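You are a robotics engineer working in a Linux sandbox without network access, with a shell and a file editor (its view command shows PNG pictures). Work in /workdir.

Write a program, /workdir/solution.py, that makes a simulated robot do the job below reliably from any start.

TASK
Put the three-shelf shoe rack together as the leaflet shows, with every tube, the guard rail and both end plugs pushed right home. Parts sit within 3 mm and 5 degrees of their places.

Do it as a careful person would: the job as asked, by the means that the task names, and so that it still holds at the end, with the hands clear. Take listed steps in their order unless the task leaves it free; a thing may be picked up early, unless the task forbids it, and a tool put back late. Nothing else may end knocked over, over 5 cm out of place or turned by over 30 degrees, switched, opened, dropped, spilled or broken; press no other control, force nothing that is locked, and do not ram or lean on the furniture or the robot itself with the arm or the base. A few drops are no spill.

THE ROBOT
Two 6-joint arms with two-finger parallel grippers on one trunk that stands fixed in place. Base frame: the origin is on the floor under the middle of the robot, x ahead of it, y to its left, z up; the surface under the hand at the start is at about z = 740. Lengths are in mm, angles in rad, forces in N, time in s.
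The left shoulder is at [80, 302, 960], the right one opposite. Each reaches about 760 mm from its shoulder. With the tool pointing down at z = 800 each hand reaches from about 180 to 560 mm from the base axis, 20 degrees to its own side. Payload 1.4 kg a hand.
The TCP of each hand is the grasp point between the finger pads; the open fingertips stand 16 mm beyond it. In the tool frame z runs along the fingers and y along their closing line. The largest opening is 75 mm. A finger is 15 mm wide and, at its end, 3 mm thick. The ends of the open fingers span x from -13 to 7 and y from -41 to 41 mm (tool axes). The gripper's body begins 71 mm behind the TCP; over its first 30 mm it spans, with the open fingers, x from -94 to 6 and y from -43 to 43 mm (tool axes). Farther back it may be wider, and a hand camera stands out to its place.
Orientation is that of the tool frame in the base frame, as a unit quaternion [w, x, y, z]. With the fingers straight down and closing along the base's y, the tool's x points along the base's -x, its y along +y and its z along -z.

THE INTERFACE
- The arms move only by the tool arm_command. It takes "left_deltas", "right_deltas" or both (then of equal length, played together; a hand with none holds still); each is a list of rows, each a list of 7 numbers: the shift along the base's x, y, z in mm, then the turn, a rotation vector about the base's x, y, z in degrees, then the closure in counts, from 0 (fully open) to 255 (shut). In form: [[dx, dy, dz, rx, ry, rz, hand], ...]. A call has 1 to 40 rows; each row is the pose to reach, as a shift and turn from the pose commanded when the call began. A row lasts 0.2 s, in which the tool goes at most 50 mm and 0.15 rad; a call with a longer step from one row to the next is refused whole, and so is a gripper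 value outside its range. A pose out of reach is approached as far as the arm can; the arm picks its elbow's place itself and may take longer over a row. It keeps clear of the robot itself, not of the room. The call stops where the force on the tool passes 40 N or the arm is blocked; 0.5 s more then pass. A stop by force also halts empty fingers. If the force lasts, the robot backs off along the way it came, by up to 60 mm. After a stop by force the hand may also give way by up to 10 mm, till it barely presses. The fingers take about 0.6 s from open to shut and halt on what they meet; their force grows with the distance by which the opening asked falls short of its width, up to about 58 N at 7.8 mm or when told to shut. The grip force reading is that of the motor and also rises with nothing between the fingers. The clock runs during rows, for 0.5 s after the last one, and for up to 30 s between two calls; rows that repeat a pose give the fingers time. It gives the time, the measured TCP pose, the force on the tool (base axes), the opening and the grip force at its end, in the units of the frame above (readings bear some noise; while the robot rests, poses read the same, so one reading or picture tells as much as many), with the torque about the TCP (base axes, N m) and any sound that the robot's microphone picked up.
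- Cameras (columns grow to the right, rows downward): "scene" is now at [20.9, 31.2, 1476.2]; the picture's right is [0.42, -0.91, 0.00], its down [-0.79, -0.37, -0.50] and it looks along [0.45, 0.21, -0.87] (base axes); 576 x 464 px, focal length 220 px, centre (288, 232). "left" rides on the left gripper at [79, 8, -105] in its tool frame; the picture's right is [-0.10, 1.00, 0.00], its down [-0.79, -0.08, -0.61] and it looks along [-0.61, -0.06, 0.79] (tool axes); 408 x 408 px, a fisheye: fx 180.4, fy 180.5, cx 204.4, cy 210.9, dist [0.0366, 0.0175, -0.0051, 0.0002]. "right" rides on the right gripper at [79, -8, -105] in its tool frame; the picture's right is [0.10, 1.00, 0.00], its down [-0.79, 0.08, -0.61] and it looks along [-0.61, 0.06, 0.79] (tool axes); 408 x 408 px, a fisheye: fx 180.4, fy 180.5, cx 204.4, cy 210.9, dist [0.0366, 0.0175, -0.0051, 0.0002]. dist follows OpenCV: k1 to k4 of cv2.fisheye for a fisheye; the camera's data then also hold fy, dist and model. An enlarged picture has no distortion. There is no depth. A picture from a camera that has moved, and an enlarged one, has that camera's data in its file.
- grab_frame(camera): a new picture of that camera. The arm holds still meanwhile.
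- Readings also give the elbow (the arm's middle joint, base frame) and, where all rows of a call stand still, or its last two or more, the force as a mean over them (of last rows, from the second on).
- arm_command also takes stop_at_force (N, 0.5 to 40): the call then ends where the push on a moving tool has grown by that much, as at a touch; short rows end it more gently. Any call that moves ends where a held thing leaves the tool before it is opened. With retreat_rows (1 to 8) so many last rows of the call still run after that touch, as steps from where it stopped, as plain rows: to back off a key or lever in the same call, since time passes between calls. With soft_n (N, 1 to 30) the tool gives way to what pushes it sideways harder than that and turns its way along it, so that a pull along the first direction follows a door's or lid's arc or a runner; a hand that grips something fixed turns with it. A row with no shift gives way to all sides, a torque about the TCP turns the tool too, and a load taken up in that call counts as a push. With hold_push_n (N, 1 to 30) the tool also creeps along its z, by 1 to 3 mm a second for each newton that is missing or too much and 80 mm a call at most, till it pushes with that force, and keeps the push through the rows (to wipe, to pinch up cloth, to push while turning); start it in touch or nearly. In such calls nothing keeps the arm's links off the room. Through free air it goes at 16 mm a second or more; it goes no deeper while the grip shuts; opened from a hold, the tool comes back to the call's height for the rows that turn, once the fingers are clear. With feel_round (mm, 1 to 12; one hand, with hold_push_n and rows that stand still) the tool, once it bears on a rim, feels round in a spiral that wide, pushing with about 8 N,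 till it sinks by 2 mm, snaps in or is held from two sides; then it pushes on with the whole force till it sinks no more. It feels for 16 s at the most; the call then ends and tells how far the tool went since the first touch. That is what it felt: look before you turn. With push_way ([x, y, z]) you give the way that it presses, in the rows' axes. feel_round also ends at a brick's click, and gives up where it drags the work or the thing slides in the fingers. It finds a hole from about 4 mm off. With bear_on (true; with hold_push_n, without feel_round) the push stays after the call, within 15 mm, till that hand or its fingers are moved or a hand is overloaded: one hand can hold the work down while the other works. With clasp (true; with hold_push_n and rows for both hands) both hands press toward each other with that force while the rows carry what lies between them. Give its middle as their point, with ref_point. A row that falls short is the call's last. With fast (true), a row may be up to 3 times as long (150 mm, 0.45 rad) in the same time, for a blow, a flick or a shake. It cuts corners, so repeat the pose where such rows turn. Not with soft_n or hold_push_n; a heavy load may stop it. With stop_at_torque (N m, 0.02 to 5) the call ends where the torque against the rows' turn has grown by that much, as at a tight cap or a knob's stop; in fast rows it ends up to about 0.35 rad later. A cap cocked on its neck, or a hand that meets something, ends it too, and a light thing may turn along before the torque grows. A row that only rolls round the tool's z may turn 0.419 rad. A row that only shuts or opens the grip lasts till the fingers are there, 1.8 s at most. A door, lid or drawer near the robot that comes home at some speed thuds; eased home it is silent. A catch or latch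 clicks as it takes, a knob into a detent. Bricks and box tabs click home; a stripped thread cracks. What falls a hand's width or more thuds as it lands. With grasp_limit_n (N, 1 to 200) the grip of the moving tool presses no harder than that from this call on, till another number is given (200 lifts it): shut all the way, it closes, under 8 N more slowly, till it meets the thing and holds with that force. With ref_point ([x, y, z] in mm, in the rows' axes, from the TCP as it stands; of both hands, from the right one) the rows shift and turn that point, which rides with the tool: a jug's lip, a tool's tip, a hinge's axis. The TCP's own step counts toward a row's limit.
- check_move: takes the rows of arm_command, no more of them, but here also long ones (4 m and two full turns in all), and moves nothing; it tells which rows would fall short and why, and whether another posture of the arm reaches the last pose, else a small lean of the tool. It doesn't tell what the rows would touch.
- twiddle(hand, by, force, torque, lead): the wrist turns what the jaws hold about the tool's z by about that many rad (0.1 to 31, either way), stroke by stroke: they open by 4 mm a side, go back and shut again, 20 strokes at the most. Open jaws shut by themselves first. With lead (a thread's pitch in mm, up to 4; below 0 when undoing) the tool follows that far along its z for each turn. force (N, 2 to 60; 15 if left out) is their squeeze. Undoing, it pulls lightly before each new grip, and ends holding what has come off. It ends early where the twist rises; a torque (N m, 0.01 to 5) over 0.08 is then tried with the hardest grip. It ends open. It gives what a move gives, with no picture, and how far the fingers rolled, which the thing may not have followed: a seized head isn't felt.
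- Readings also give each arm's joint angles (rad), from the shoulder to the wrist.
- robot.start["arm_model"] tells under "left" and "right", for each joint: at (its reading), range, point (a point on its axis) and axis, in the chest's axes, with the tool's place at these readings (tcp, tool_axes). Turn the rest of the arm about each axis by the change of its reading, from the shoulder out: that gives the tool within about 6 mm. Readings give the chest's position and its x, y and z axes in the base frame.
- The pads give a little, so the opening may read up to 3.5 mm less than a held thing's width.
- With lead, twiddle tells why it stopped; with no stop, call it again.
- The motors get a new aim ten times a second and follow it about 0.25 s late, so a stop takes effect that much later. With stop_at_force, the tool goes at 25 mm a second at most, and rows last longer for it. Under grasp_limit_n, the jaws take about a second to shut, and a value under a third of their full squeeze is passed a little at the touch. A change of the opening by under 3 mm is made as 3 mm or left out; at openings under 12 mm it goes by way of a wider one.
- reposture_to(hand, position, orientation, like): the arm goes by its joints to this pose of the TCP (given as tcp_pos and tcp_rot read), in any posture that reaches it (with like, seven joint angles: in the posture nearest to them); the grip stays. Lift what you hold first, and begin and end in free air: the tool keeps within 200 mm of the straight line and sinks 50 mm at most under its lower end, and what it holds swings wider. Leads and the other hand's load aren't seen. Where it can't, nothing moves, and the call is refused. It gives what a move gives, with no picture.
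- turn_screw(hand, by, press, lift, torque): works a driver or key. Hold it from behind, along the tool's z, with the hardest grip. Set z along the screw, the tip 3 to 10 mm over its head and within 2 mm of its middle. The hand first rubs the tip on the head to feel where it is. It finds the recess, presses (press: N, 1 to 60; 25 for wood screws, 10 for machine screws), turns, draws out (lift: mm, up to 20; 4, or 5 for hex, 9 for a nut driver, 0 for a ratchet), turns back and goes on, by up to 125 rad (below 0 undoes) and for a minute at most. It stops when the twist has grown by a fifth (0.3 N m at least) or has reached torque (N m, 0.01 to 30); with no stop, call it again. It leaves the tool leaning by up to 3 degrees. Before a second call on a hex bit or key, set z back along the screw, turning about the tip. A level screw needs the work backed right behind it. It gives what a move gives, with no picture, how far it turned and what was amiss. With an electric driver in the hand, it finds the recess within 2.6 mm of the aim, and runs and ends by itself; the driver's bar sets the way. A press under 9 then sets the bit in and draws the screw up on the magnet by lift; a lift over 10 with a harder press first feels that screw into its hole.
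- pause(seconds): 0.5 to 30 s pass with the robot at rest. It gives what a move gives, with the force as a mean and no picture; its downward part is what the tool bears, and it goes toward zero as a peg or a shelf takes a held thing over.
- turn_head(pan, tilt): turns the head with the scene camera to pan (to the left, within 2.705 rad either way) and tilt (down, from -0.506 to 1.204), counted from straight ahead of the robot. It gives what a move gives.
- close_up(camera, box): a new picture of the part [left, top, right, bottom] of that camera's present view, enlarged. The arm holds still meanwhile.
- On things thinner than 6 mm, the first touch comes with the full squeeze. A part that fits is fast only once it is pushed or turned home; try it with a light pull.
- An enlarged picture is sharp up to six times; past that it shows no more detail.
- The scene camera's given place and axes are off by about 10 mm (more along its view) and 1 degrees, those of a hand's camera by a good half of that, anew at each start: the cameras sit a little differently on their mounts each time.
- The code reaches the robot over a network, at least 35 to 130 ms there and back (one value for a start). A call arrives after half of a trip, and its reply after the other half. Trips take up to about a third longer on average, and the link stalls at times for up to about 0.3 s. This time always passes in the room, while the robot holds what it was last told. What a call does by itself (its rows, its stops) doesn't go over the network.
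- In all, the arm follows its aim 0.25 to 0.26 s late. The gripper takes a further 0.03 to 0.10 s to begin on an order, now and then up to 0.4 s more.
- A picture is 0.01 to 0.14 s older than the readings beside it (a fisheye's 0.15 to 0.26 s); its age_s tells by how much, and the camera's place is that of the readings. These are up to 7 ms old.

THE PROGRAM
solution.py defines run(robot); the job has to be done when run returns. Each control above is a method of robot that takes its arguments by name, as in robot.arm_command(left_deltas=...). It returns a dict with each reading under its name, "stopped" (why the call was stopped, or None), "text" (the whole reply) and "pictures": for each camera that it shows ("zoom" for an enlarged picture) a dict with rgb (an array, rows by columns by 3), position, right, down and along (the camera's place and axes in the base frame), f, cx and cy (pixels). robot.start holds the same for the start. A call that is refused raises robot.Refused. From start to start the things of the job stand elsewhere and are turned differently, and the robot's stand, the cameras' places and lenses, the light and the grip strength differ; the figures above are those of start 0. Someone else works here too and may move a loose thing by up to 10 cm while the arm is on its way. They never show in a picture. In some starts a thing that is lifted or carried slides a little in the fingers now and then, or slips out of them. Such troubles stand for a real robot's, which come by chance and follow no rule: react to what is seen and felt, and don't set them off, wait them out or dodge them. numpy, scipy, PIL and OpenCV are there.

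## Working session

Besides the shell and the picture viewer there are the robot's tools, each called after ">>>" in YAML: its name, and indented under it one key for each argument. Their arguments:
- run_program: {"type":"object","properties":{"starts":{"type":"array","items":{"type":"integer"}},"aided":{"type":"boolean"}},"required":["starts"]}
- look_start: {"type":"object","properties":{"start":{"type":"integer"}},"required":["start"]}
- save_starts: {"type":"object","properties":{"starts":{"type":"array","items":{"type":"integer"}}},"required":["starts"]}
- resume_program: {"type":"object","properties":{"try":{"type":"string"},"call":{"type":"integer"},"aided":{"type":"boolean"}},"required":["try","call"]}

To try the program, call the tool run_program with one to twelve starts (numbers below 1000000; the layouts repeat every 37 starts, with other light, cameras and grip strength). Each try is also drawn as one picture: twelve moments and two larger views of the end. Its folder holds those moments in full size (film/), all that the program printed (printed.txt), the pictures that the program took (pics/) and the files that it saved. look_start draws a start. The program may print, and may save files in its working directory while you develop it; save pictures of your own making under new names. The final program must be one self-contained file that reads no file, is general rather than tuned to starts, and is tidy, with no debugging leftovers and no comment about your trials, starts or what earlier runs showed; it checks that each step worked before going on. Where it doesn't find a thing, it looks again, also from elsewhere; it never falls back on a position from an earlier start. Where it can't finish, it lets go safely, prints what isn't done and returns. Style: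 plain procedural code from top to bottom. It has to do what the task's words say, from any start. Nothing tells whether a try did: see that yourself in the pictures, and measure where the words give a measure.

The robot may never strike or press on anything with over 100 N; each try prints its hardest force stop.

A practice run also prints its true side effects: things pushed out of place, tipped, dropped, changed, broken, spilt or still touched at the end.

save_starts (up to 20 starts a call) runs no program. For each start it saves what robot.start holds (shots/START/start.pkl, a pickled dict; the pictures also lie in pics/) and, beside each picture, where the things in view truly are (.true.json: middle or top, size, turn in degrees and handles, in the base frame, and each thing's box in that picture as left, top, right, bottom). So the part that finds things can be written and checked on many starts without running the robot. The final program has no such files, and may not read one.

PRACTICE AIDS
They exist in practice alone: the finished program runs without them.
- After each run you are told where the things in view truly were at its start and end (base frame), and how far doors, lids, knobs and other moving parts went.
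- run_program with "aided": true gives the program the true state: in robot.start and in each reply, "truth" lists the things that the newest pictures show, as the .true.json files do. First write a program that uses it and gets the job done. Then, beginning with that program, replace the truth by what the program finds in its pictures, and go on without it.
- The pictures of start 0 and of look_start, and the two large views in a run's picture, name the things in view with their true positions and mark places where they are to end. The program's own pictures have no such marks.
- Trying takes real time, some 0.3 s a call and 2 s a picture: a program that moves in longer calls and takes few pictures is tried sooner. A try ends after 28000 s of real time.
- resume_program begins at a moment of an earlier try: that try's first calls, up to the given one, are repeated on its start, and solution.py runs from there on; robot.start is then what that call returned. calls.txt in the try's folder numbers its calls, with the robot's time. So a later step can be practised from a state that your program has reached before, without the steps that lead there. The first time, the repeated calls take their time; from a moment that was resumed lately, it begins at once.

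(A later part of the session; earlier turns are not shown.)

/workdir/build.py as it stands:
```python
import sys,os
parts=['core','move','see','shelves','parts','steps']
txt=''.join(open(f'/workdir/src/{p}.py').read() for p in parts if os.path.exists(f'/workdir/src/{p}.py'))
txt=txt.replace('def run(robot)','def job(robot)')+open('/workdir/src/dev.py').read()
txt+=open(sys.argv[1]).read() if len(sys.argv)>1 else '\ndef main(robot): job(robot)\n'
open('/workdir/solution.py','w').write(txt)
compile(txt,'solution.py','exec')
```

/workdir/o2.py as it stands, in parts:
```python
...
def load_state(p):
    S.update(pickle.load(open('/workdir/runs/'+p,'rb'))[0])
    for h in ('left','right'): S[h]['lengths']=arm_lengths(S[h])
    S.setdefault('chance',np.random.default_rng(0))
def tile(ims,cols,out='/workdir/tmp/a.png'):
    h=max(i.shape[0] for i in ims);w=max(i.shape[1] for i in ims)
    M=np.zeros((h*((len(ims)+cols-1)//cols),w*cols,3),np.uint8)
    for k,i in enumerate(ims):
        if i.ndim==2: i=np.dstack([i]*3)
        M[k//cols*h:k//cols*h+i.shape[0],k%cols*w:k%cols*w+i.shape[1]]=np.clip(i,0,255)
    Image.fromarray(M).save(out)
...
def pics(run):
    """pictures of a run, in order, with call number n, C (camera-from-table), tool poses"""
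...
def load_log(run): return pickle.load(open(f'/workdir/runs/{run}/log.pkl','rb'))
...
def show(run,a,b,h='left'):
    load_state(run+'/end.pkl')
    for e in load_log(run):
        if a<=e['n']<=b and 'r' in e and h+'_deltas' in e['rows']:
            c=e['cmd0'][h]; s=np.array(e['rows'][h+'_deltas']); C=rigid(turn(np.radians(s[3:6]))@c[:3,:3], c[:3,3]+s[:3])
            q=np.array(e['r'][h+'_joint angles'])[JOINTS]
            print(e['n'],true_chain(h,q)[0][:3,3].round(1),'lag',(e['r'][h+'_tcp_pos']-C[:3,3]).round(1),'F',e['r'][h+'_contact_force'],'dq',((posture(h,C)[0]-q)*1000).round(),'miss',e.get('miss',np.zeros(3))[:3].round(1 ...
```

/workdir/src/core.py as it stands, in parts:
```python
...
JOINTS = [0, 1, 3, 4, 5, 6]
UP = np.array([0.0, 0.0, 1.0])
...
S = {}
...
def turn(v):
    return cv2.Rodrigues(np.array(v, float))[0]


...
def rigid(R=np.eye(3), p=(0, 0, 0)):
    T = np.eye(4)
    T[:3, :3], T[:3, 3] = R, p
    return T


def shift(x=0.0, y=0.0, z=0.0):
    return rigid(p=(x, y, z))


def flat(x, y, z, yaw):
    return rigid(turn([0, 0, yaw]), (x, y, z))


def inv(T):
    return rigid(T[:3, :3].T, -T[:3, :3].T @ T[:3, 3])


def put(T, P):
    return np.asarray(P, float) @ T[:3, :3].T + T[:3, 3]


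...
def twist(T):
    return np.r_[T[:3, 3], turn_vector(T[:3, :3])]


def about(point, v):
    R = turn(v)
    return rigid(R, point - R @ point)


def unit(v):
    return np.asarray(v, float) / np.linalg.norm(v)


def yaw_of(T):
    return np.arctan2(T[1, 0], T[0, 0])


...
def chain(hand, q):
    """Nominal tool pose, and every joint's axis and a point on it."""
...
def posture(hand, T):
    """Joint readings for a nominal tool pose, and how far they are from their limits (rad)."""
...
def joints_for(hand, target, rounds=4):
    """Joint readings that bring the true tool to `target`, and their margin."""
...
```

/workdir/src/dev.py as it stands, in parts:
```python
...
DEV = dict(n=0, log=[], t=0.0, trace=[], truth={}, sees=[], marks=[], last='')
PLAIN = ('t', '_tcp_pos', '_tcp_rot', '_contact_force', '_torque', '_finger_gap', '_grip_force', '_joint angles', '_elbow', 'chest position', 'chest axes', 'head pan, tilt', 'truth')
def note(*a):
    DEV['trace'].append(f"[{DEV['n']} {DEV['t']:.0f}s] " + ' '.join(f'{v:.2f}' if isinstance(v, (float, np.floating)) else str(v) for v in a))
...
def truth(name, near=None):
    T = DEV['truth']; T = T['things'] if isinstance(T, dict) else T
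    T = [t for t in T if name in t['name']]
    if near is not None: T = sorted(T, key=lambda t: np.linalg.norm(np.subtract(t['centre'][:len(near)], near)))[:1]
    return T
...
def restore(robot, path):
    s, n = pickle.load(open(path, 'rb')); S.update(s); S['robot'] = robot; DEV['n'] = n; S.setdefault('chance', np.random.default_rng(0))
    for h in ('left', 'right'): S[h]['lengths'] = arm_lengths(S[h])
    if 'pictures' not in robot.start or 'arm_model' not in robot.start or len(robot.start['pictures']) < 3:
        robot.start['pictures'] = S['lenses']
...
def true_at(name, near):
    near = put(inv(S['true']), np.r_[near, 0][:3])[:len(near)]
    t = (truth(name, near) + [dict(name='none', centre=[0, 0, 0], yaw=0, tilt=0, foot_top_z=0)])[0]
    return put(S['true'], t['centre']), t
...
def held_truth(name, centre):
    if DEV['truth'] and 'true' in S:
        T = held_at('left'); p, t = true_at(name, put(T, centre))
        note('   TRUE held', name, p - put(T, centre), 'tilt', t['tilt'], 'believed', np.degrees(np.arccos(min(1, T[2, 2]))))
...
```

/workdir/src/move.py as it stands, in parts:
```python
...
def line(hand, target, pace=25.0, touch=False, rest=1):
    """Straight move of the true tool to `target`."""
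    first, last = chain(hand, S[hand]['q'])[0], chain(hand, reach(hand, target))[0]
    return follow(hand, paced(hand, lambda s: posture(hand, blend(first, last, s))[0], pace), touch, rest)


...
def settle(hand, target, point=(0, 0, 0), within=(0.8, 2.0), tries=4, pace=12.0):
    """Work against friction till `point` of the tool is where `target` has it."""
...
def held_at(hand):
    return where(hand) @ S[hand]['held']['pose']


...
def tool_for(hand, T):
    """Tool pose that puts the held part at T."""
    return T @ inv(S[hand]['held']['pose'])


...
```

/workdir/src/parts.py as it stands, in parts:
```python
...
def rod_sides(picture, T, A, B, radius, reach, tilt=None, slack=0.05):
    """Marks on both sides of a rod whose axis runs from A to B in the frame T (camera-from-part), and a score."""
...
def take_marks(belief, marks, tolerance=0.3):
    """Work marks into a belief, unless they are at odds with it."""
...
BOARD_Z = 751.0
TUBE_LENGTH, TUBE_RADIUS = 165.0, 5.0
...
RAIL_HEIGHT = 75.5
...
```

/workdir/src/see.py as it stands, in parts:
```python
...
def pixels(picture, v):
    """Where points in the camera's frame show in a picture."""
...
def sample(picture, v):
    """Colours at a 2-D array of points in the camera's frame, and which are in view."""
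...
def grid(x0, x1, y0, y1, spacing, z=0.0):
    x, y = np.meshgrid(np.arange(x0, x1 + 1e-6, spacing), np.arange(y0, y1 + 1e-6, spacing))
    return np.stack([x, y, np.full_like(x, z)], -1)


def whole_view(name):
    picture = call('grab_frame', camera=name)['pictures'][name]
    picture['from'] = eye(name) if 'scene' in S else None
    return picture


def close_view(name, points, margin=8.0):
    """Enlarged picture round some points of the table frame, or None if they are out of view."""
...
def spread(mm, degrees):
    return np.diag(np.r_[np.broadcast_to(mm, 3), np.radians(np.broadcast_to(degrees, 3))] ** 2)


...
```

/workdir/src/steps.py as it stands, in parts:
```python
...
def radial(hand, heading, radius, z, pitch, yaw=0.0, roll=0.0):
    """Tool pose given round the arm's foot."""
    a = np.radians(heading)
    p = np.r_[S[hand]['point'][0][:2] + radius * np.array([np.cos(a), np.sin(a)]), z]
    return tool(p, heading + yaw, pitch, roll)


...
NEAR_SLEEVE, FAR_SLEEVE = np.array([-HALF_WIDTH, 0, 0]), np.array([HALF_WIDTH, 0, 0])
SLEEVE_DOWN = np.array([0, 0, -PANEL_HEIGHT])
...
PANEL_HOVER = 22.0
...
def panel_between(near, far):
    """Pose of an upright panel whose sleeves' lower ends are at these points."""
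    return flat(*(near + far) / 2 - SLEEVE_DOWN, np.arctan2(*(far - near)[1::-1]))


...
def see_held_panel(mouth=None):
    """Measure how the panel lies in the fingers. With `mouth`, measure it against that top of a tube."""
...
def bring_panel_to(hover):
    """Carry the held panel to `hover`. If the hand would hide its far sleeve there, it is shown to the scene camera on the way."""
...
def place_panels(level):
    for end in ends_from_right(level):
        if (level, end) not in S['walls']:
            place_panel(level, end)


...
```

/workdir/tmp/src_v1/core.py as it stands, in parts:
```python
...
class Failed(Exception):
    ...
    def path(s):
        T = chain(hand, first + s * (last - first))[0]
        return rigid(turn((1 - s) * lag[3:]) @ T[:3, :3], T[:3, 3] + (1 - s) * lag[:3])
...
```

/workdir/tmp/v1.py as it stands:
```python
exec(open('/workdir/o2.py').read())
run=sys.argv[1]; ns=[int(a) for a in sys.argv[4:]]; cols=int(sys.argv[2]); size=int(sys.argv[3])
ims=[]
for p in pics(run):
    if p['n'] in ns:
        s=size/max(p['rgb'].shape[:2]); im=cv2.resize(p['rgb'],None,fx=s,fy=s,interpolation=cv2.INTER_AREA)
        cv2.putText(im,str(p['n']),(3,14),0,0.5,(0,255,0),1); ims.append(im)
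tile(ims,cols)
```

View /workdir/tmp/a.png

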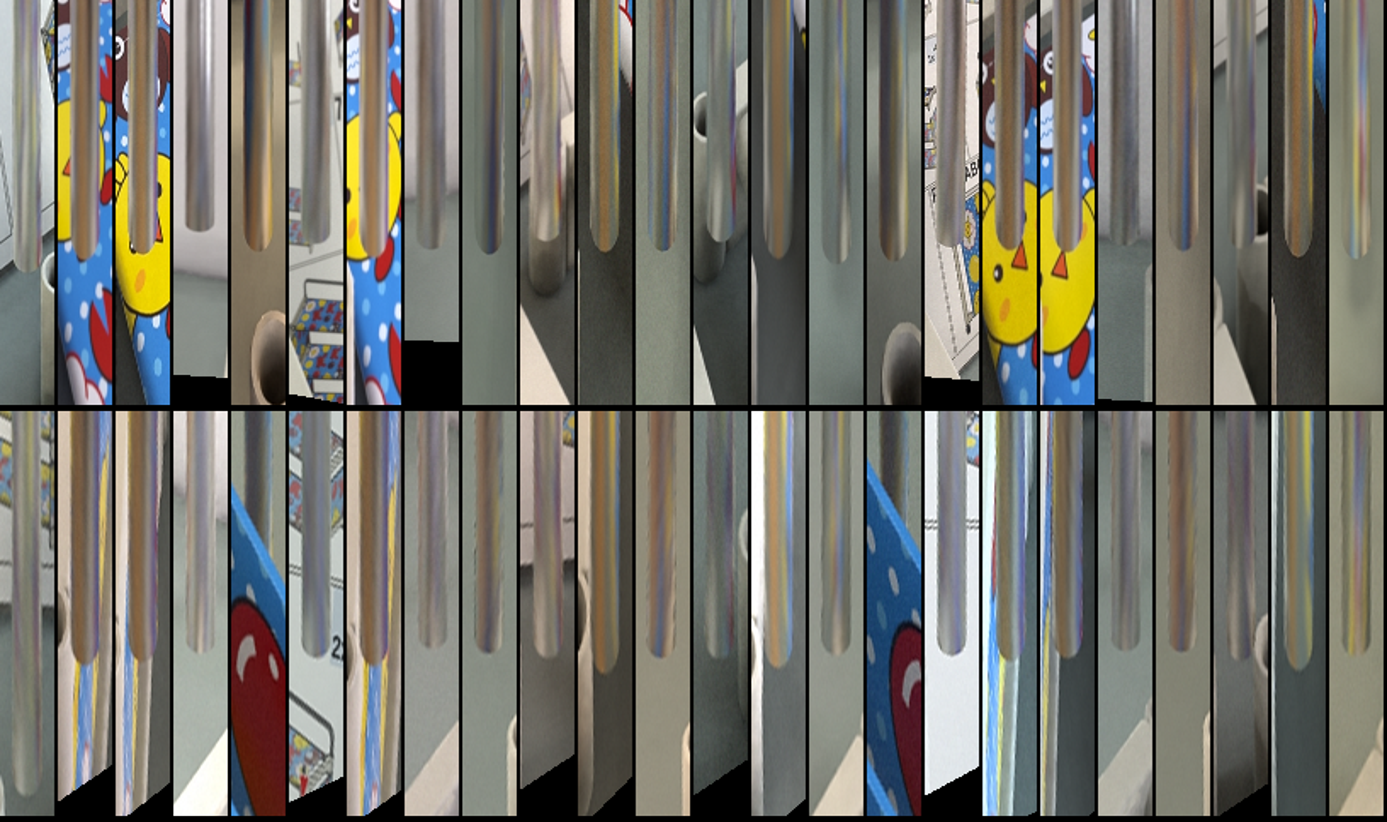

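```bash
cd /workdir && python3 -c "
exec(open('/workdir/o2.py').read())
load_state('044_start92/end.pkl')
L={e['n']:e for e in load_log('044_start92')}
for n in range(82,90):
    e=L[n]; print(n,e['name'],e['args'],'r' in e and (e['r']['t'],e['r']['left_tcp_pos']), 'pic' in e and (e['pic']['position'],e['pic'].get('age_s')))
q=np.array(L[84]['r']['left_joint angles'])[JOINTS]
print(put(chain('left',q)[0],S['left']['mount'][:3,3]))
"; sed -n 83,90p runs/044_start92/calls.txt | cut -c1-200; python3 tmp/v1.py 044_start92 3 460 85 87 108
```

```text
82 arm_command {} (116.6, [365.3, 295.9, 888.9]) False
83 arm_command {} (118.8, [369.9, 296.2, 1036.1]) False
84 arm_command {} (122.8, [701.6, 74.2, 904.3]) False
85 close_up {'camera': 'scene', 'box': [222, 198, 340, 269]} False (array([  31.6,   34.5, 1488.2]), 0.035)
86 close_up {'camera': 'left', 'box': [175, 7, 221, 129]} False (array([587.6, 146.8, 890.8]), 0.247)
87 close_up {'camera': 'scene', 'box': [342, 190, 370, 230]} False (array([  31.7,   34.6, 1488.2]), 0.024)
88 arm_command {} (125.5, [693.5, 87.3, 878.2]) False
89 arm_command {} (126.8, [696.3, 95.0, 875.7]) False
[591.31 145.32 897.79]
83 118.8 s arm_command
84 122.8 s arm_command
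85 122.9 s close_up
86 123.2 s close_up
87 123.2 s close_up
88 125.5 s arm_command
89 126.8 s arm_command
90 128.2 s arm_command
```

View /workdir/tmp/a.png

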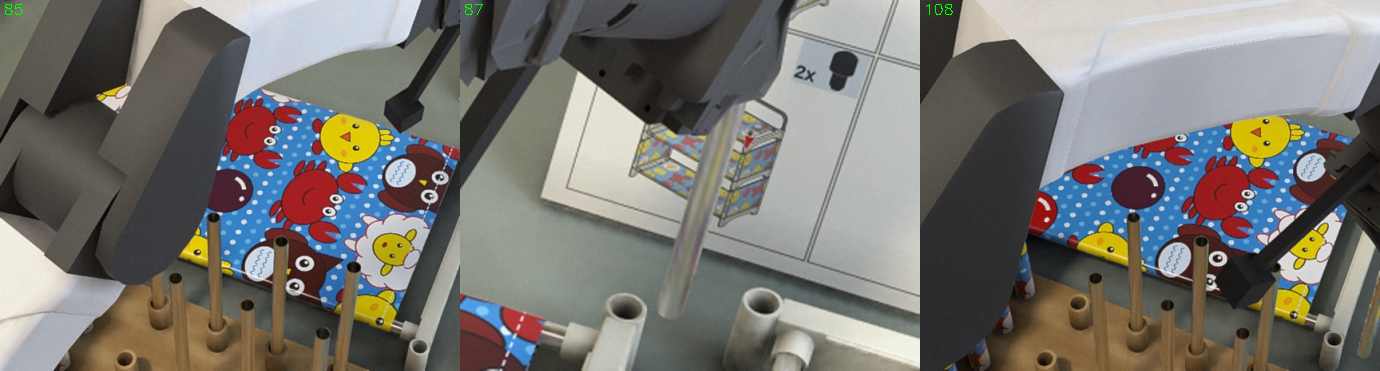

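```bash
cd /workdir && cat > tmp/h3.py <<'E'
exec(open('/workdir/o2.py').read())
for d in sorted(glob.glob(f'/workdir/runs/{sys.argv[1]}_*')):
    run=os.path.basename(d); load_state(run+'/end.pkl'); last=None; out=[]
    for e in load_log(run):
        if 'r' in e: last=e; first=True
        elif 'pic' in e and e['pic']['eye'] in('left','right') and last:
            h=e['pic']['eye']; r=last['r']; w,x,y,z=r[h+'_tcp_rot']
            T=rigid(Rotation.from_quat([x,y,z,w]).as_matrix(),r[h+'_tcp_pos'])
            out.append((e['n'],np.linalg.norm(put(T,S[h]['mount'][:3,3])-e['pic']['position'])))
    v=np.array([o[1] for o in out])
    print(run,len(v),'median %.1f'%np.median(v),'p90 %.1f'%np.percentile(v,90),' '.join(f'{n}:{d:.1f}' for n,d in out if d>2.0)[:170])
E
python3 tmp/h3.py 044; python3 tmp/h3.py 043
```

```text
044_start75 58 median 0.5 p90 0.7 
044_start76 63 median 0.5 p90 0.8 
044_start79 58 median 0.4 p90 0.7 
044_start81 62 median 0.7 p90 1.0 
044_start83 58 median 0.9 p90 1.2 132:2.8 269:2.7
044_start86 59 median 0.4 p90 0.8 
044_start87 58 median 0.5 p90 1.0 30:2.1
044_start88 60 median 0.5 p90 0.8 
044_start89 57 median 0.5 p90 0.9 
044_start91 58 median 0.6 p90 1.0 
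044_start92 31 median 0.6 p90 1.0 86:8.0
044_start93 58 median 0.4 p90 0.6 
043_start37 58 median 0.5 p90 0.9 
043_start38 54 median 0.5 p90 0.8 
043_start39 54 median 0.5 p90 0.9 
043_start40 52 median 0.5 p90 0.8 
043_start41 52 median 0.7 p90 1.3 34:2.1 303:2.0
043_start43 58 median 0.4 p90 0.7 
043_start44 57 median 0.6 p90 0.8 131:2.4
043_start46 88 median 0.4 p90 0.8 
043_start47 58 median 0.5 p90 0.7 
043_start48 56 median 0.5 p90 0.8 
043_start49 53 median 0.5 p90 0.8 
043_start53 58 median 0.4 p90 0.6 
```

```bash
cd /workdir && cat > tmp/x1.py <<'E'
def main(robot):
    restore(robot, '/workdir/runs/044_start92/base_shelf.pkl')
    print(robot.start['t'], robot.start['left_tcp_pos'])
    for k in range(6):
        r = robot.pause(seconds=0.5)
        print(r['t'], r['left_tcp_pos'], np.array(r['left_joint angles'])[JOINTS])
    for dy in (60, -60):
        r = robot.arm_command(left_deltas=[[0, 0, 30 * (dy > 0) - 30 * (dy < 0), 0, 0, 0, 255], [-30*np.sign(dy), 0, dy, 0, 0, 0, 255]])
        print('move', r['t'], r['left_tcp_pos'])
        for k in range(4):
            r = robot.pause(seconds=0.5)
            print(r['t'], r['left_tcp_pos'])
E
python3 build.py tmp/x1.py
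```

```text
(no output)
```

>>> resume_program:
  try: "044_start92"
  call: 84

```text
start 92: the program ran to its end; ended at 139 s after 16 calls; force stops 0; side effects: rack tube is still touched; picture: runs/045_start92/film.png
truly, at the start (base frame, mm): printed rack shelf middle [598.0, 349.0, 759.0], turned -91.0 degrees; printed rack shelf middle [510.0, 760.0, 759.0], turned -1.0 degrees; printed rack shelf middle [500.0, -70.0, 759.0], turned 0.0 degrees; upright rack tube middle [359.0, 294.0, 833.0], turned -90.0 degrees; upright rack tube middle [359.0, 243.0, 833.0], turned -90.0 degrees; upright rack tube middle [359.0, 191.0, 833.0], turned -90.0 degrees; upright rack tube middle [359.0, 138.0, 833.0], turned -90.0 degrees; upright rack tube middle [415.0, 294.0, 833.0], turned -90.0 degrees; upright rack tube middle [415.0, 242.0, 833.0], turned -90.0 degrees; upright rack tube middle [415.0, 191.0, 833.0], turned -90.0 degrees; upright rack tube middle [415.0, 138.0, 833.0], turned -90.0 degrees; stiff rack panel middle [309.0, 465.0, 812.0], turned -90.0 degrees; stiff rack panel middle [346.0, 465.0, 812.0], turned -90.0 degrees; stiff rack panel middle [383.0, 465.0, 812.0], turned -90.0 degrees; stiff rack panel middle [420.0, 465.0, 812.0], turned -90.0 degrees; rack end plug middle [309.0, 260.0, 766.0], turned -90.0 degrees
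truly, at the end (base frame, mm): printed rack shelf middle [572.0, 301.0, 759.0], turned -89.0 degrees; printed rack shelf middle [510.0, 760.0, 759.0], turned -1.0 degrees; printed rack shelf middle [500.0, -70.0, 759.0], turned 0.0 degrees; upright rack tube middle [682.0, 67.0, 859.0], turned -119.0 degrees; upright rack tube middle [359.0, 243.0, 833.0], turned -90.0 degrees; upright rack tube middle [359.0, 191.0, 833.0], turned -90.0 degrees; upright rack tube middle [359.0, 138.0, 833.0], turned -90.0 degrees; upright rack tube middle [415.0, 294.0, 833.0], turned -90.0 degrees; upright rack tube middle [415.0, 242.0, 833.0], turned -90.0 degrees; upright rack tube middle [415.0, 191.0, 833.0], turned -90.0 degrees; upright rack tube middle [415.0, 138.0, 833.0], turned -90.0 degrees; stiff rack panel middle [309.0, 465.0, 812.0], turned -90.0 degrees; stiff rack panel middle [346.0, 465.0, 812.0], turned -90.0 degrees; stiff rack panel middle [383.0, 465.0, 812.0], turned -90.0 degrees; stiff rack panel middle [420.0, 465.0, 812.0], turned -90.0 degrees; rack end plug middle [309.0, 260.0, 766.0], turned -90.0 degrees
122.8 [701.6, 74.3, 904.3]
123.9 [698.0, 75.1, 894.6] [ 0.3   1.11  0.73  0.36  1.38 -0.11]
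124.9 [698.0, 75.0, 894.6] [ 0.3   1.11  0.73  0.36  1.38 -0.11]
126.0 [698.0, 75.0, 894.6] [ 0.3   1.11  0.73  0.36  1.38 -0.11]
127.0 [698.0, 75.0, 894.6] [ 0.3   1.11  0.73  0.36  1.38 -0.11]
128.1 [698.0, 74.9, 894.6] [ 0.3   1.11  0.73  0.36  1.38 -0.11]
129.1 [698.0, 74.9, 894.6] [ 0.3   1.11  0.73  0.36  1.38 -0.11]
move 130.1 [669.9, 73.2, 962.9]
131.1 [667.0, 74.3, 961.8]
132.2 [667.0, 74.3, 961.9]
133.2 [667.1, 74.3, 961.9]
134.2 [667.1, 74.2, 962.0]
move 135.2 [691.1, 72.0, 876.2]
136.3 [694.4, 71.3, 883.5]
137.3 [694.4, 71.4, 883.5]
138.3 [694.3, 71.4, 883.5]
139.4 [694.3, 71.5, 883.4]
```

```bash
cd /workdir && grep CHECK runs/044_start89/trace.txt && cat > tmp/x2.py <<'E'
def peek(tag, near, far):
    close_view('left', [near, far, near + 60 * UP], 20)
    close_view('scene', [near, far, far + 130 * UP], 30)
    held_truth('panel', [0, 0, -61])
    T = held_at('left')
    p, t = true_at('panel', put(T, [0, 0, -61])); note(tag, 'panel', p, t['yaw'], t['tilt'], 'believed yaw', np.degrees(yaw_of(T)), {k: v for k, v in t.items() if k not in ('name', 'centre', 'yaw', 'tilt')})
    for q in (near, far):
        p, t = true_at('tube', q - 82 * UP); note('   tube', p, t['tilt'], 'believed top', q)
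def slide_panel_on(near, far):
    level_pose = panel_between(near, far)
    tilted = about(near, level_pose[:3, 1] * -0.03) @ level_pose
    for _ in range(2):
        bring_panel_to(shift(z=PANEL_HOVER) @ level_pose)
        see_held_panel(near)
        tip = put(S['left']['held']['pose'], NEAR_SLEEVE + SLEEVE_DOWN)
        line('left', tool_for('left', shift(z=6) @ tilted), 8)
        e = settle('left', tool_for('left', shift(z=4) @ tilted), tip, within=(0.6, 2))
        note('panel above', e, put(held_at('left'), FAR_SLEEVE + SLEEVE_DOWN) - far)  # DEV
        peek('above', near, far)
        for depth, pose in ((6, tilted), (25, level_pose)):
            line('left', tool_for('left', shift(z=-depth) @ pose), 3, touch=True)
            note('panel down', depth, put(held_at('left'), NEAR_SLEEVE + SLEEVE_DOWN) - near, put(held_at('left'), FAR_SLEEVE + SLEEVE_DOWN) - far)  # DEV
            peek(depth, near, far)
        if put(held_at('left'), [NEAR_SLEEVE + SLEEVE_DOWN, FAR_SLEEVE + SLEEVE_DOWN])[:, 2].max() < near[2] - 15:
            raise KeyError
        line('left', tool_for('left', shift(z=PANEL_HOVER) @ level_pose), 8)
    raise KeyError
def main(robot):
    restore(robot, '/workdir/runs/044_start89/upper_tubes.pkl')
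    whole_view('scene')
    A = np.array([T[:2, 3] for T in S['rack'][1:] + S['loose']]); B = np.array([truth('shelf', T[:3, 3])[0]['centre'][:2] for T in S['rack'][1:] + S['loose']])
    a, b = (A - A.mean(0)) @ [1, 1j], (B - B.mean(0)) @ [1, 1j]
    R = turn([0, 0, np.angle((a * b.conj()).sum())])
    S['true'] = rigid(R, np.r_[A.mean(0), 0] - R @ np.r_[B.mean(0), 0])
    note('true frame', twist(S['true']))
    place_panels(1)
E
python3 build.py tmp/x2.py
```

```text
[61 83s] CHECK ready at call 61 real 167
[75 107s] CHECK base_shelf at call 75 real 198
[165 252s] CHECK lower_tubes at call 165 real 422
[221 346s] CHECK lower_panels at call 221 real 551
[249 398s] CHECK middle_shelf at call 249 real 630
[332 537s] CHECK upper_tubes at call 332 real 820
```

>>> resume_program:
  try: "044_start89"
  call: 332
  aided: true

```text
start 89: the program ran to its end; ended at 576 s after 29 calls; force stops 0; side effects: rack panel is still touched; picture: runs/046_start89/film.png
truly, at the start (base frame, mm): printed rack shelf middle [595.0, 340.0, 759.0], turned -90.0 degrees; printed rack shelf middle [500.0, 750.0, 759.0], turned 0.0 degrees; printed rack shelf middle [500.0, -70.0, 759.0], turned 0.0 degrees; upright rack tube middle [359.0, 294.0, 833.0], turned -90.0 degrees; upright rack tube middle [359.0, 243.0, 833.0], turned -90.0 degrees; upright rack tube middle [359.0, 191.0, 833.0], turned -90.0 degrees; upright rack tube middle [359.0, 138.0, 833.0], turned -90.0 degrees; upright rack tube middle [415.0, 294.0, 833.0], turned -90.0 degrees; upright rack tube middle [415.0, 242.0, 833.0], turned -90.0 degrees; upright rack tube middle [415.0, 191.0, 833.0], turned -90.0 degrees; upright rack tube middle [415.0, 138.0, 833.0], turned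 -90.0 degrees; stiff rack panel middle [309.0, 465.0, 812.0], turned -90.0 degrees; stiff rack panel middle [346.0, 465.0, 812.0], turned -90.0 degrees; stiff rack panel middle [383.0, 465.0, 812.0], turned -90.0 degrees; stiff rack panel middle [420.0, 465.0, 812.0], turned -90.0 degrees; rack end plug middle [309.0, 260.0, 766.0], turned -90.0 degrees
truly, at the end (base frame, mm): printed rack shelf middle [572.0, 286.0, 759.0], turned -92.0 degrees; printed rack shelf middle [572.0, 285.0, 926.0], turned -92.0 degrees; printed rack shelf middle [500.0, -70.0, 759.0], turned 0.0 degrees; upright rack tube middle [679.0, 70.0, 842.0], turned -120.0 degrees; upright rack tube middle [693.0, 493.0, 842.0], turned -73.0 degrees; upright rack tube middle [679.0, 70.0, 1009.0], turned -132.0 degrees; upright rack tube middle [450.0, 77.0, 1009.0], turned -92.0 degrees; upright rack tube middle [465.0, 501.0, 842.0], turned 2.0 degrees; upright rack tube middle [694.0, 493.0, 1009.0], turned -40.0 degrees; upright rack tube middle [466.0, 500.0, 1009.0], turned -80.0 degrees; stiff rack panel middle [580.0, 497.0, 839.0], turned 178.0 degrees; stiff rack panel middle [346.0, 465.0, 812.0], turned -90.0 degrees; stiff rack panel middle [563.0, 78.0, 1130.0], turned -178.0 degrees; stiff rack panel middle [566.0, 74.0, 839.0], turned 178.0 degrees; rack end plug middle [309.0, 260.0, 766.0], turned -90.0 degrees; rack end plug middle [309.0, 180.0, 766.0], turned -90.0 degrees
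Traceback (most recent call last):
  File "solution.py", line 2547, in run
    try: main(robot)
         ~~~~^^^^^^^
  File "solution.py", line 2620, in main
    place_panels(1)
    ~~~~~~~~~~~~^^^
  File "solution.py", line 2018, in place_panels
    place_panel(level, end)
    ~~~~~~~~~~~^^^^^^^^^^^^
  File "solution.py", line 1996, in place_panel
    slide_panel_on(near, far)
    ~~~~~~~~~~~~~~^^^^^^^^^^^
  File "solution.py", line 2609, in slide_panel_on
    raise KeyError
KeyError
```

```bash
cd /workdir && cut -c1-300 runs/046_start89/trace.txt | head -30; python3 tmp/v1.py 046_start89 3 430 $(seq 353 362)
```

```text
[333 0s] true frame [  1.12 -10.26   0.     0.     0.     0.02]
[334 0s] post scene mouth 1.00 s1|scene sides 1.5 s4 turn [0.2  0.02 0.  ] moved [ 1.29 -0.72  0.  ] sd [0.4 0.2 0. ]
[335 0s] post scene mouth 1.00 s1|scene sides 2.0 s7 turn [-0.04 -0.   -0.  ] moved [-1.44  0.55 -0.  ] sd [0.5 0.2 0. ]
[335 0s] plan panel 1 30.00 -15.00 [-117.24    0.84  -11.12] 0.43
[336 0s] standing scene mouth 0.87 s0|scene mouth 0.75 s0|scene sides 2.0 s2 turn [-0.21  0.01  0.02] moved [-0.09  0.1  -0.02] sd [0.4 0.3 0.5]
[339 545s] there left sides 2.2 s2|left end 3.9 s0 turn [ 0.43 -0.51  0.  ] moved [0.67 0.34 0.04] sd [1.3 0.5 0.3]
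[346 558s] show panel [ -3.89 -29.53   0.     0.     0.    -0.26] 0.95
[349 566s] panel left sides 2.2 s2|left end 3.8 s0|scene sides 1.8 s12|scene end 3.5 s0|edge 0.49 -1.0 s0 turn [ 0.36 -0.47  0.31] moved [ 2.35 -0.36  1.19] sd [1.6 0.7 1.5] moved [2.64 0.82 3.07] sd [1.6 1.1 3.1]
[349 566s]    TRUE held panel [-1.3  -0.15 -0.11] tilt 1 believed 0.95
[352 568s] panel sight 1.00 [-0.    0.51  0.  ]|left sides 1.6 s2|left end 4.0 s0|scene sides 2.3 s2|scene end 3.6 s0 turn [ 0.06  0.29 -0.09] moved [-0.66  0.08 -0.06] sd [1.3 0.3 1. ] moved [-0.66 -0.29 -1.23] sd [ 1.3 12.6  3.7]
[352 568s]    TRUE held panel [-0.64  1.21  0.55] tilt 0 believed 0.62
[353 570s] panel above [-0.06 -0.28 -1.55] [ 1.36  0.75 11.51]
[355 570s]    TRUE held panel [-3.49  6.89 -2.48] tilt 1 believed 1.52
[355 570s] above panel [ 559.94   84.63 1159.  ] -178.00 1 believed yaw 0.10 {'size': [244.0, 16.0, 122.0], 'foot_top_z': [1097.0, 1220.0]}
[355 570s]    tube [ 451.07   77.93 1009.  ] 0 believed top [ 452.29   77.48 1092.  ]
[355 570s]    tube [ 679.18   76.59 1009.  ] 0 believed top [ 677.73   77.4  1092.  ]
[356 573s] panel down 6 [-1.5  -0.73 -3.86] [ 1.14 -0.97  3.68]
[358 573s]    TRUE held panel [-2.83  5.88 -2.87] tilt 1 believed 1.90
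[358 573s] 6 panel [ 559.99   82.63 1150.  ] -179.00 1 believed yaw -0.08 {'size': [244.0, 16.0, 122.0], 'foot_top_z': [1087.0, 1212.0]}
[358 573s]    tube [ 449.05   78.88 1009.  ] 1 believed top [ 452.29   77.48 1092.  ]
[358 573s]    tube [ 678.18   76.56 1009.  ] 0 believed top [ 677.73   77.4  1092.  ]
[359 576s] panel down 25 [ -1.35  -2.55 -21.74] [  1.38  -2.89 -18.26]
[361 576s]    TRUE held panel [-2.08  6.65 -2.99] tilt 1 believed 0.92
[361 576s] 25 panel [ 562.01   81.68 1130.  ] -178.00 1 believed yaw -0.11 {'size': [244.0, 16.0, 122.0], 'foot_top_z': [1067.0, 1192.0]}
[361 576s]    tube [ 449.07   77.88 1009.  ] 1 believed top [ 452.29   77.48 1092.  ]
[361 576s]    tube [ 678.18   76.56 1009.  ] 0 believed top [ 677.73   77.4  1092.  ]
[361 576s] Traceback (most recent call last):
  File "solution.py", line 2547, in run
    try: main(robot)
         ~~~~^^^^^^^
```

View /workdir/tmp/a.png

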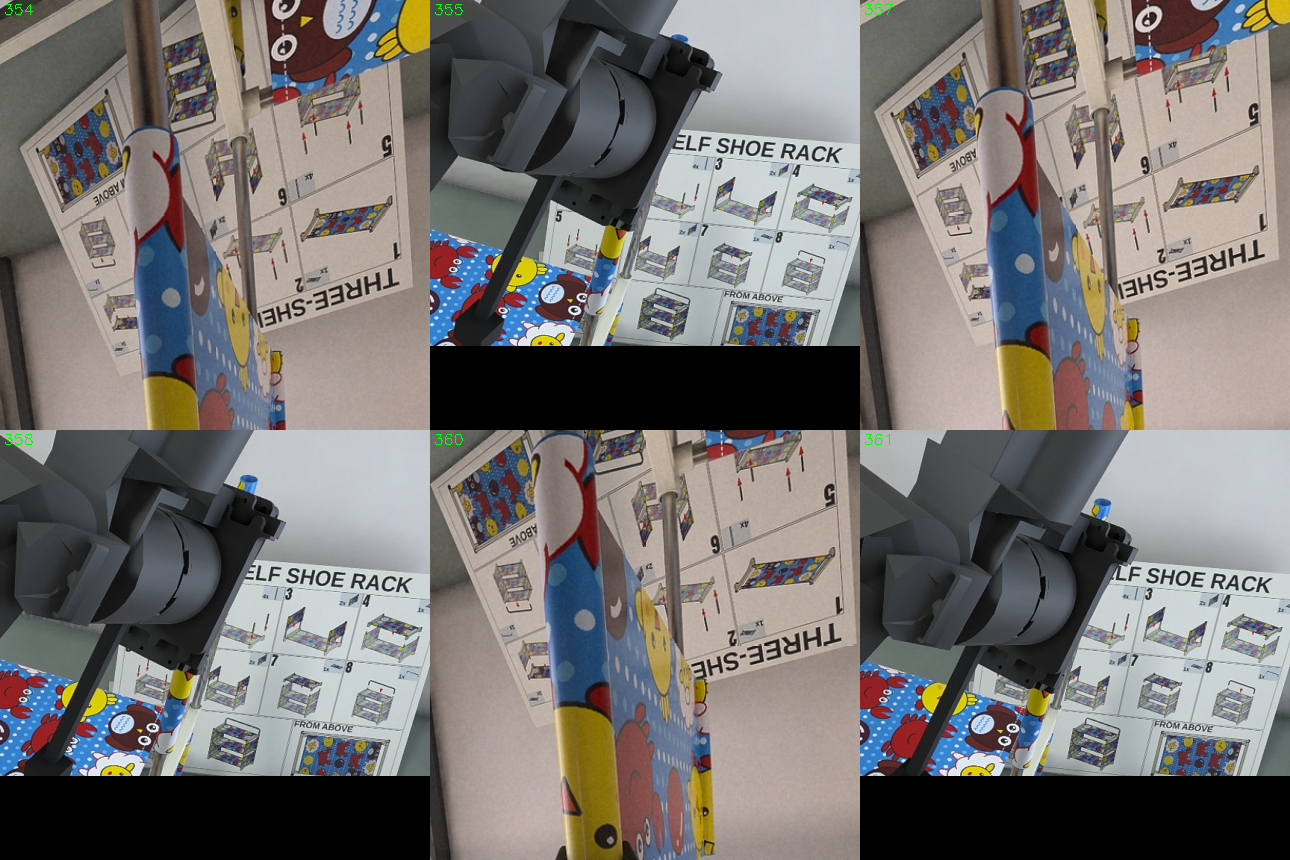

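```bash
cd /workdir && cat > tmp/h4.py <<'E'
exec(open('/workdir/o2.py').read())
run='046_start89'; load_state(run+'/end.pkl'); pose=S['left']['held']['pose']; ims=[]
for p in pics(run):
    if p['n'] in (348,351,354,357):
        T=p['tool']['left']@pose
        # undistorted view toward the far sleeve
        C=inv(p['from']); d=unit(put(T,FAR_SLEEVE-100*UP)-C[:3,3]); s=unit(np.cross(d,UP)); u=np.cross(s,d)
        g=grid(-0.2,0.2,-0.3,0.3,0.001); P=C[:3,3]+d*300+300*(g[...,:1]*s-g[...,1:2]*u)
        im=sample(p,put(p['from'],P))[0].astype(np.uint8).copy()
        def m(Q,col):
            for q in np.reshape(Q,(-1,3)):
                v=q-C[:3,3]; cv2.circle(im,(int(200+1000*(v@s)/(v@d)),int(300-1000*(v@u)/(v@d))),2,col,-1)
        for sl in (NEAR_SLEEVE,FAR_SLEEVE):
            for sg in(-1,1): m(put(T,np.linspace(sl,sl+SLEEVE_DOWN,9))+sg*8*s,(0,255,0))
        for x in (452.29,677.73):
            for sg in(-1,1): m(np.linspace([x,77.4,1092],[x,77.4,1030],5)+sg*5*s,(255,0,0))
        cv2.putText(im,str(p['n']),(3,14),0,0.5,(0,255,0),1); ims.append(im)
tile(ims,4)
show(run,349,359)
E
python3 tmp/h4.py
```

```text
350 [ 446.1   75.7 1224.2] lag [-1.3  1.4 -4.2] F [-1.6, 1.2, -1.5] dq [  3.  -6.   5. -21.   8.  -6.] miss [0.5 0.  0.6] gap 14.6 q [0.61 0.21 0.87 1.01 1.83 0.18]
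353 [ 443.1   76.1 1206.8] lag [-0.3 -0.  -7.8] F [3.7, -2.5, 2.3] dq [  1. -16.   9. -28.   5.  -6.] miss [ 0.6 -0.3 -0.3] gap 14.3 q [0.62 0.1  1.11 0.85 1.85 0.17]
356 [ 442.2   75.8 1197.7] lag [-1.4  0.2 -5.3] F [1.4, -1.6, 1.0] dq [  0.  -9.   7. -23.   2.  -6.] miss [-0.5 -0.8  2.3] gap 14.3 q [0.62 0.07 1.2  0.79 1.85 0.17]
359 [ 445.    75.8 1180.3] lag [-1.9  0.2 -4.2] F [-0.2, -1.0, 1.1] dq [ -6.   2. -10.  -4.  -9.   1.] miss [-0.6 -0.1  3.4] gap 14.3 q [0.61 0.05 1.28 0.73 1.84 0.17]
```

View /workdir/tmp/a.png

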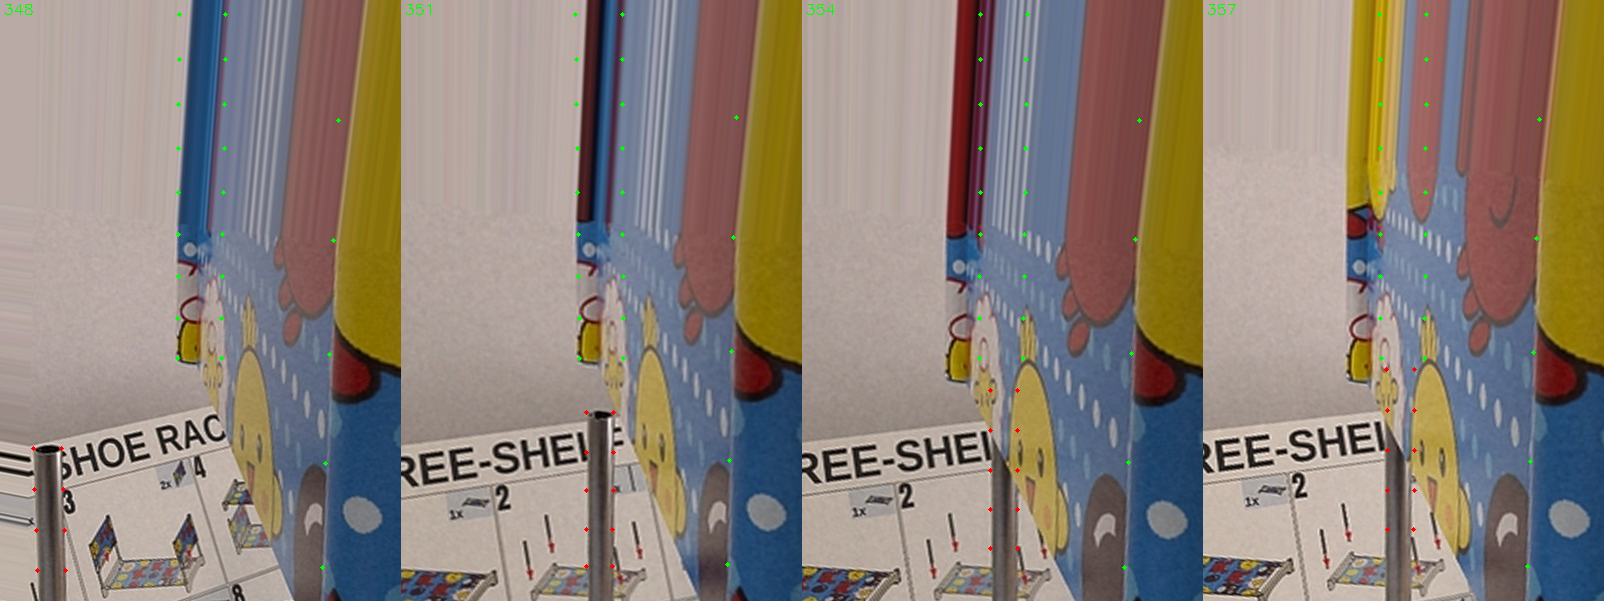

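```bash
cd /workdir && cat > tmp/h5.py <<'E'
import re,glob,sys,numpy as np
for f in sorted(glob.glob(f'/workdir/runs/{sys.argv[1]}*/trace.txt')):
    out=''
    for l in open(f):
        m=re.match(r'\[(\d+) \d+s\] plan panel (\d) (\S+) (\S+) \[(.*?)\] (\S+)',l)
        if m: out+=f'\n   n{m[2]} p{float(m[3]):.0f} y{float(m[4]):.0f} d{-float(m[5].split()[2]):.0f} w{m[6]}:'
        m=re.match(r'\[(\d+) \d+s\] panel (.*)turn \[(.*?)\]',l)
        if m: out+=' '+str(np.array(m[3].split(),float).round(1)[1:])+('e' if 'edge' in m[2] else '')
        m=re.match(r'\[(\d+) \d+s\] panel down 25 \[(.*?)\] \[(.*?)\]',l)
        if m: out+=' D%.0f'%float(m[3].split()[2])
        if 'MISHAP panel' in l: out+=' REDO'
    print(f.split('/')[3],out.replace('\n   ',' | '))
E
python3 tmp/h5.py 044
```

```text
044_start75  | n3 p60 y-11 d11 w0.70: [0.3 0.3]e [0.2 0. ] D-21 | n1 p50 y0 d13 w0.95: [0.  0.3]e D-23 | n1 p30 y-15 d11 w0.67: [-0.4  0.6]e [ 0.4 -0.2] D-20 | n0 p35 y-6 d49 w0.38: [-0.2  1.1]e D-22
044_start76  | n1 p65 y-6 d12 w0.84: [-0.2  1. ]e [ 0.1 -0. ] D-25 | n2 p50 y0 d13 w0.95: [-0.1  0. ]e D-22 | n1 p30 y-15 d11 w0.47: [1.  5.1]e [-0.1 -0. ] D0 [0.6 0.4]e [-0.5 -0. ] D0 [0.4 0. ]e [-0.3  0. ] D-20 | n0 p35 y-6 d49 w0.45: [0.3 1.2]e D-21
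044_start79  | n3 p60 y-6 d12 w0.59: [-0.1  0.5]e [ 0.1 -0. ] D-23 | n2 p50 y0 d13 w0.95: [0.3 0.9]e D-24 | n0 p30 y-15 d11 w0.77: [-0.3  1.2]e [-0.5 -0.1] D-19 | n0 p30 y-6 d34 w0.46: [-0.3  0.5]e D-22
044_start81  | n3 p55 y-6 d12 w0.44: [-0.1  0.1]e [-0.2  0. ] D-23 | n2 p50 y0 d13 w0.95: [-0.2  0.7]e D-24 | n1 p25 y-15 d11 w0.43: [-0.5  2.6]e [-0.3  0. ] D-24 | n0 p25 y-11 d34 w0.09: [-0.3 -0.3]e D-19 REDO [1.6 8.6]e D-20
044_start83  | n2 p60 y-6 d12 w0.59: [0.3 0.7]e [-0.2 -0.1] D-22 | n2 p50 y0 d13 w0.95: [-0.2  0.4]e D-24 | n1 p30 y-15 d11 w0.77: [-0.2  2.2]e [-0.3 -0.1] D-18 | n0 p35 y-6 d61 w0.10: [1.  1.2]e D-19
044_start86  | n2 p55 y-6 d12 w0.43: [-0.5  0.3]e [-0.1  0.1] D-22 | n1 p50 y0 d13 w0.95: [-0.2  0.4]e D-23 | n0 p25 y-15 d11 w0.69: [-0.4  0.2]e [-0.1  0.3] D-23 | n0 p25 y-11 d34 w0.09: [-0.1  0.4]e D-23
044_start87  | n3 p60 y-11 d11 w0.71: [-0.2  0.8]e [ 0.1 -0. ] D-26 | n2 p50 y0 d13 w0.95: [ 2.6 -0.4]e D-27 | n1 p30 y-15 d11 w0.77: [-0.6  1.8]e [-0.2  0. ] D-19 | n0 p35 y-6 d61 w0.33: [0.2 0.5]e D-23
044_start88  | n3 p60 y-11 d11 w0.77: [-0.1  1.3]e [ 0.1 -0.1] D-27 | n2 p50 y0 d13 w0.95: [-0.2  0.3]e D-25 | n1 p30 y-15 d11 w0.77: [-0.2  2.3]e [-0.1 -0.1] D-22 | n0 p30 y-6 d34 w0.46: [-0.3  4.5]e D-20
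044_start89  | n2 p65 y-6 d12 w0.84: [-0.3  0.5]e [ 0.2 -0.1] D-26 | n2 p50 y0 d13 w0.95: [-0.3  0.1]e D-24 | n1 p30 y-15 d11 w0.43: [0.4 4.4]e [-0.3 -0. ] D-0 [0.7 0.1]e [-0.2 -0. ] D-2 [0.2 0.2]e [-0.3  0. ] D-3
044_start91  | n2 p65 y-6 d12 w0.84: [-0.1  0. ]e [0. 0.] D-23 | n2 p50 y0 d13 w0.95: [-0.4  0.7]e D-24 | n1 p30 y-15 d11 w0.43: [-0.2  1.6]e [0.  0.1] D-22 | n0 p30 y-11 d34 w0.49: [-0.4  1. ]e D-22
044_start92 
044_start93  | n3 p65 y-6 d12 w0.82: [-0.1  0.5]e [ 0.2 -0.1] D-24 | n2 p50 y0 d13 w0.95: [-0.2  0.8]e D-20 | n0 p35 y-11 d33 w0.26: [-0.1  0.4]e [ 0.2 -0.1] D-23 | n0 p25 y-15 d11 w-0.42: [-0.1  3.3]e D-26
```

```bash
cd /workdir && cp -r src src_bak_044 && cat tmp/ed.py && cat > tmp/h6.py <<'E'
exec(open('/workdir/o2.py').read())
load_state('044_start89/end.pkl')
for r,z,p in ((150,1120,35),(160,1120,35),(170,1120,35),(170,1110,40),(180,1120,35),(170,1130,30)):
    q,m=posture('right',radial('right',0,r,z,p)); print(r,z,p,q,round(m,3), joints_for('right',radial('right',0,r,z,p))[1])
print(posture('left',radial('left',80,270,1060,55)), S['right']['range'].T)
# find_bar in start 79
load_state('044_start79/top_shelf.pkl')
P=[p for p in pics('044_start79') if 503<=p['n']<=506]
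for picture in P:
    for x in np.arange(S['board'][0]-100,S['board'][1]+10,20):
        T=flat(x,np.mean(S['board'][2:])-13,BOARD_Z+RAIL_HEIGHT+2,np.pi/2)
        marks,score=rod_sides(picture,picture['from']@T,[-150,0,0],[150,0,0],TUBE_RADIUS,12,12)
        if score>1:
            b=dict(T=T,cov=spread([0.01,20,0.01],[0.01,0.01,5])); ok=take_marks(b,marks)
            print(picture['n'],round(x),round(score,2),marks[1][1][0]-marks[0][1][0],ok,DEV['last'],twist(b['T']),np.array([(pixels(p,put(p['from']@T,pt))-s)@n for p,pt,s,n in marks]))
E
python3 tmp/h6.py
```

```text
import re
def sub(path, old, new, count=1):
    path='/workdir/src/'+path+'.py'
    s=open(path).read()
    assert s.count(old)>=1, (path, old[:60])
    assert count!=1 or s.count(old)==1, (path, 'many', old[:60])
    open(path,'w').write(s.replace(old,new))
def swap(path, name, new):
    path='/workdir/src/'+path+'.py'
    L=open(path).read().split('\n')
    i=[k for k,l in enumerate(L) if l.startswith('def '+name+'(')]
    assert len(i)==1, name
    i=i[0]; j=i+1
    while j<len(L) and (not L[j] or L[j][0]==' '): j+=1
    tail=L[j:]
    body=new.strip('\n').split('\n')+(['',''] if tail else ['']) if new.strip() else []
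    open(path,'w').write('\n'.join(L[:i]+body+tail))
150 1120 35 [ 0.   -0.96  1.96  1.18  1.57  0.  ] 0.358 0.32274039935439247
160 1120 35 [ 0.   -0.93  1.97  1.15  1.57  0.  ] 0.39 0.3777983670675946
170 1120 35 [ 0.   -0.9   1.97  1.11  1.57  0.  ] 0.422 0.4178757907874753
170 1110 40 [ 0.   -0.85  1.95  1.16  1.57  0.  ] 0.373 0.3742744564032854
180 1120 35 [ 0.   -0.87  1.97  1.08  1.57  0.  ] 0.453 0.4534580944885429
170 1130 30 [ 0.   -0.96  1.99  1.06  1.57  0.  ] 0.476 0.46209792456457
(array([-1.4 , -0.36,  1.87,  1.02,  1.57,  0.  ]), np.float64(0.5144355075829738)) [[-2.58 -1.54  0.03 -1.54  0.03 -2.06]
 [ 3.02  2.06  3.05  1.54  3.11  2.06]]
503 223 1.35 126.3157894736842 False 55 [223.02 330.28 828.5    0.     0.     1.57] [-6.98 -1.6  -5.91  0.63]
503 263 1.75 145.26315789473685 False 83 [263.02 330.28 828.5    0.     0.     1.57] [1.19 6.65 3.12 8.8 ]
503 423 1.08 227.3684210526316 True 15 [428.33 330.28 828.5    0.    -0.     1.57] [4.24 4.38 5.69 4.56]
503 443 2.1 236.8421052631579 True 2 [439.79 330.28 828.5    0.    -0.     1.57] [-3.25 -2.62 -2.75 -2.5 ]
504 223 1.11 233.6842105263158 False 28 [223.02 330.28 828.5    0.     0.     1.57] [-6.46  3.32 -5.51  4.92]
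504 243 1.05 258.94736842105266 False 46 [243.02 330.28 828.5    0.     0.     1.57] [-14.11  -6.44 -16.62  -5.12]
504 263 1.43 271.57894736842104 False 53 [263.02 330.28 828.5    0.     0.     1.57] [ 0.99 12.02  2.75 13.72]
504 283 1.44 284.2105263157895 False 32 [283.02 330.28 828.5    0.     0.     1.57] [-17.5   -6.92 -16.01  -5.54]
504 443 1.78 300.0 True 4 [439.89 330.28 828.5   -0.    -0.     1.57] [-3.22 -2.61 -2.78 -1.97]
505 223 1.1 183.1578947368421 False 36 [223.02 330.28 828.5    0.     0.     1.57] [-2.34  5.72 -0.55  4.95]
505 263 1.59 271.57894736842104 False 74 [263.02 330.28 828.5    0.     0.     1.57] [ 2.19 12.42  3.93 14.63]
505 283 1.56 262.10526315789474 False 83 [283.02 330.28 828.5    0.     0.     1.57] [-16.26  -6.75 -14.59  -4.4 ]
505 443 1.51 195.78947368421052 True 8 [439.93 330.28 828.5   -0.     0.     1.57] [-2.9  -2.83 -2.57 -1.78]
506 263 1.58 157.89473684210526 False 41 [263.02 330.28 828.5    0.     0.     1.57] [ 6.76 12.42  8.76 13.41]
506 283 1.61 148.42105263157896 True 19 [271.99 330.28 828.5   -0.     0.     1.54] [-11.45  -6.33 -10.06  -5.74]
```

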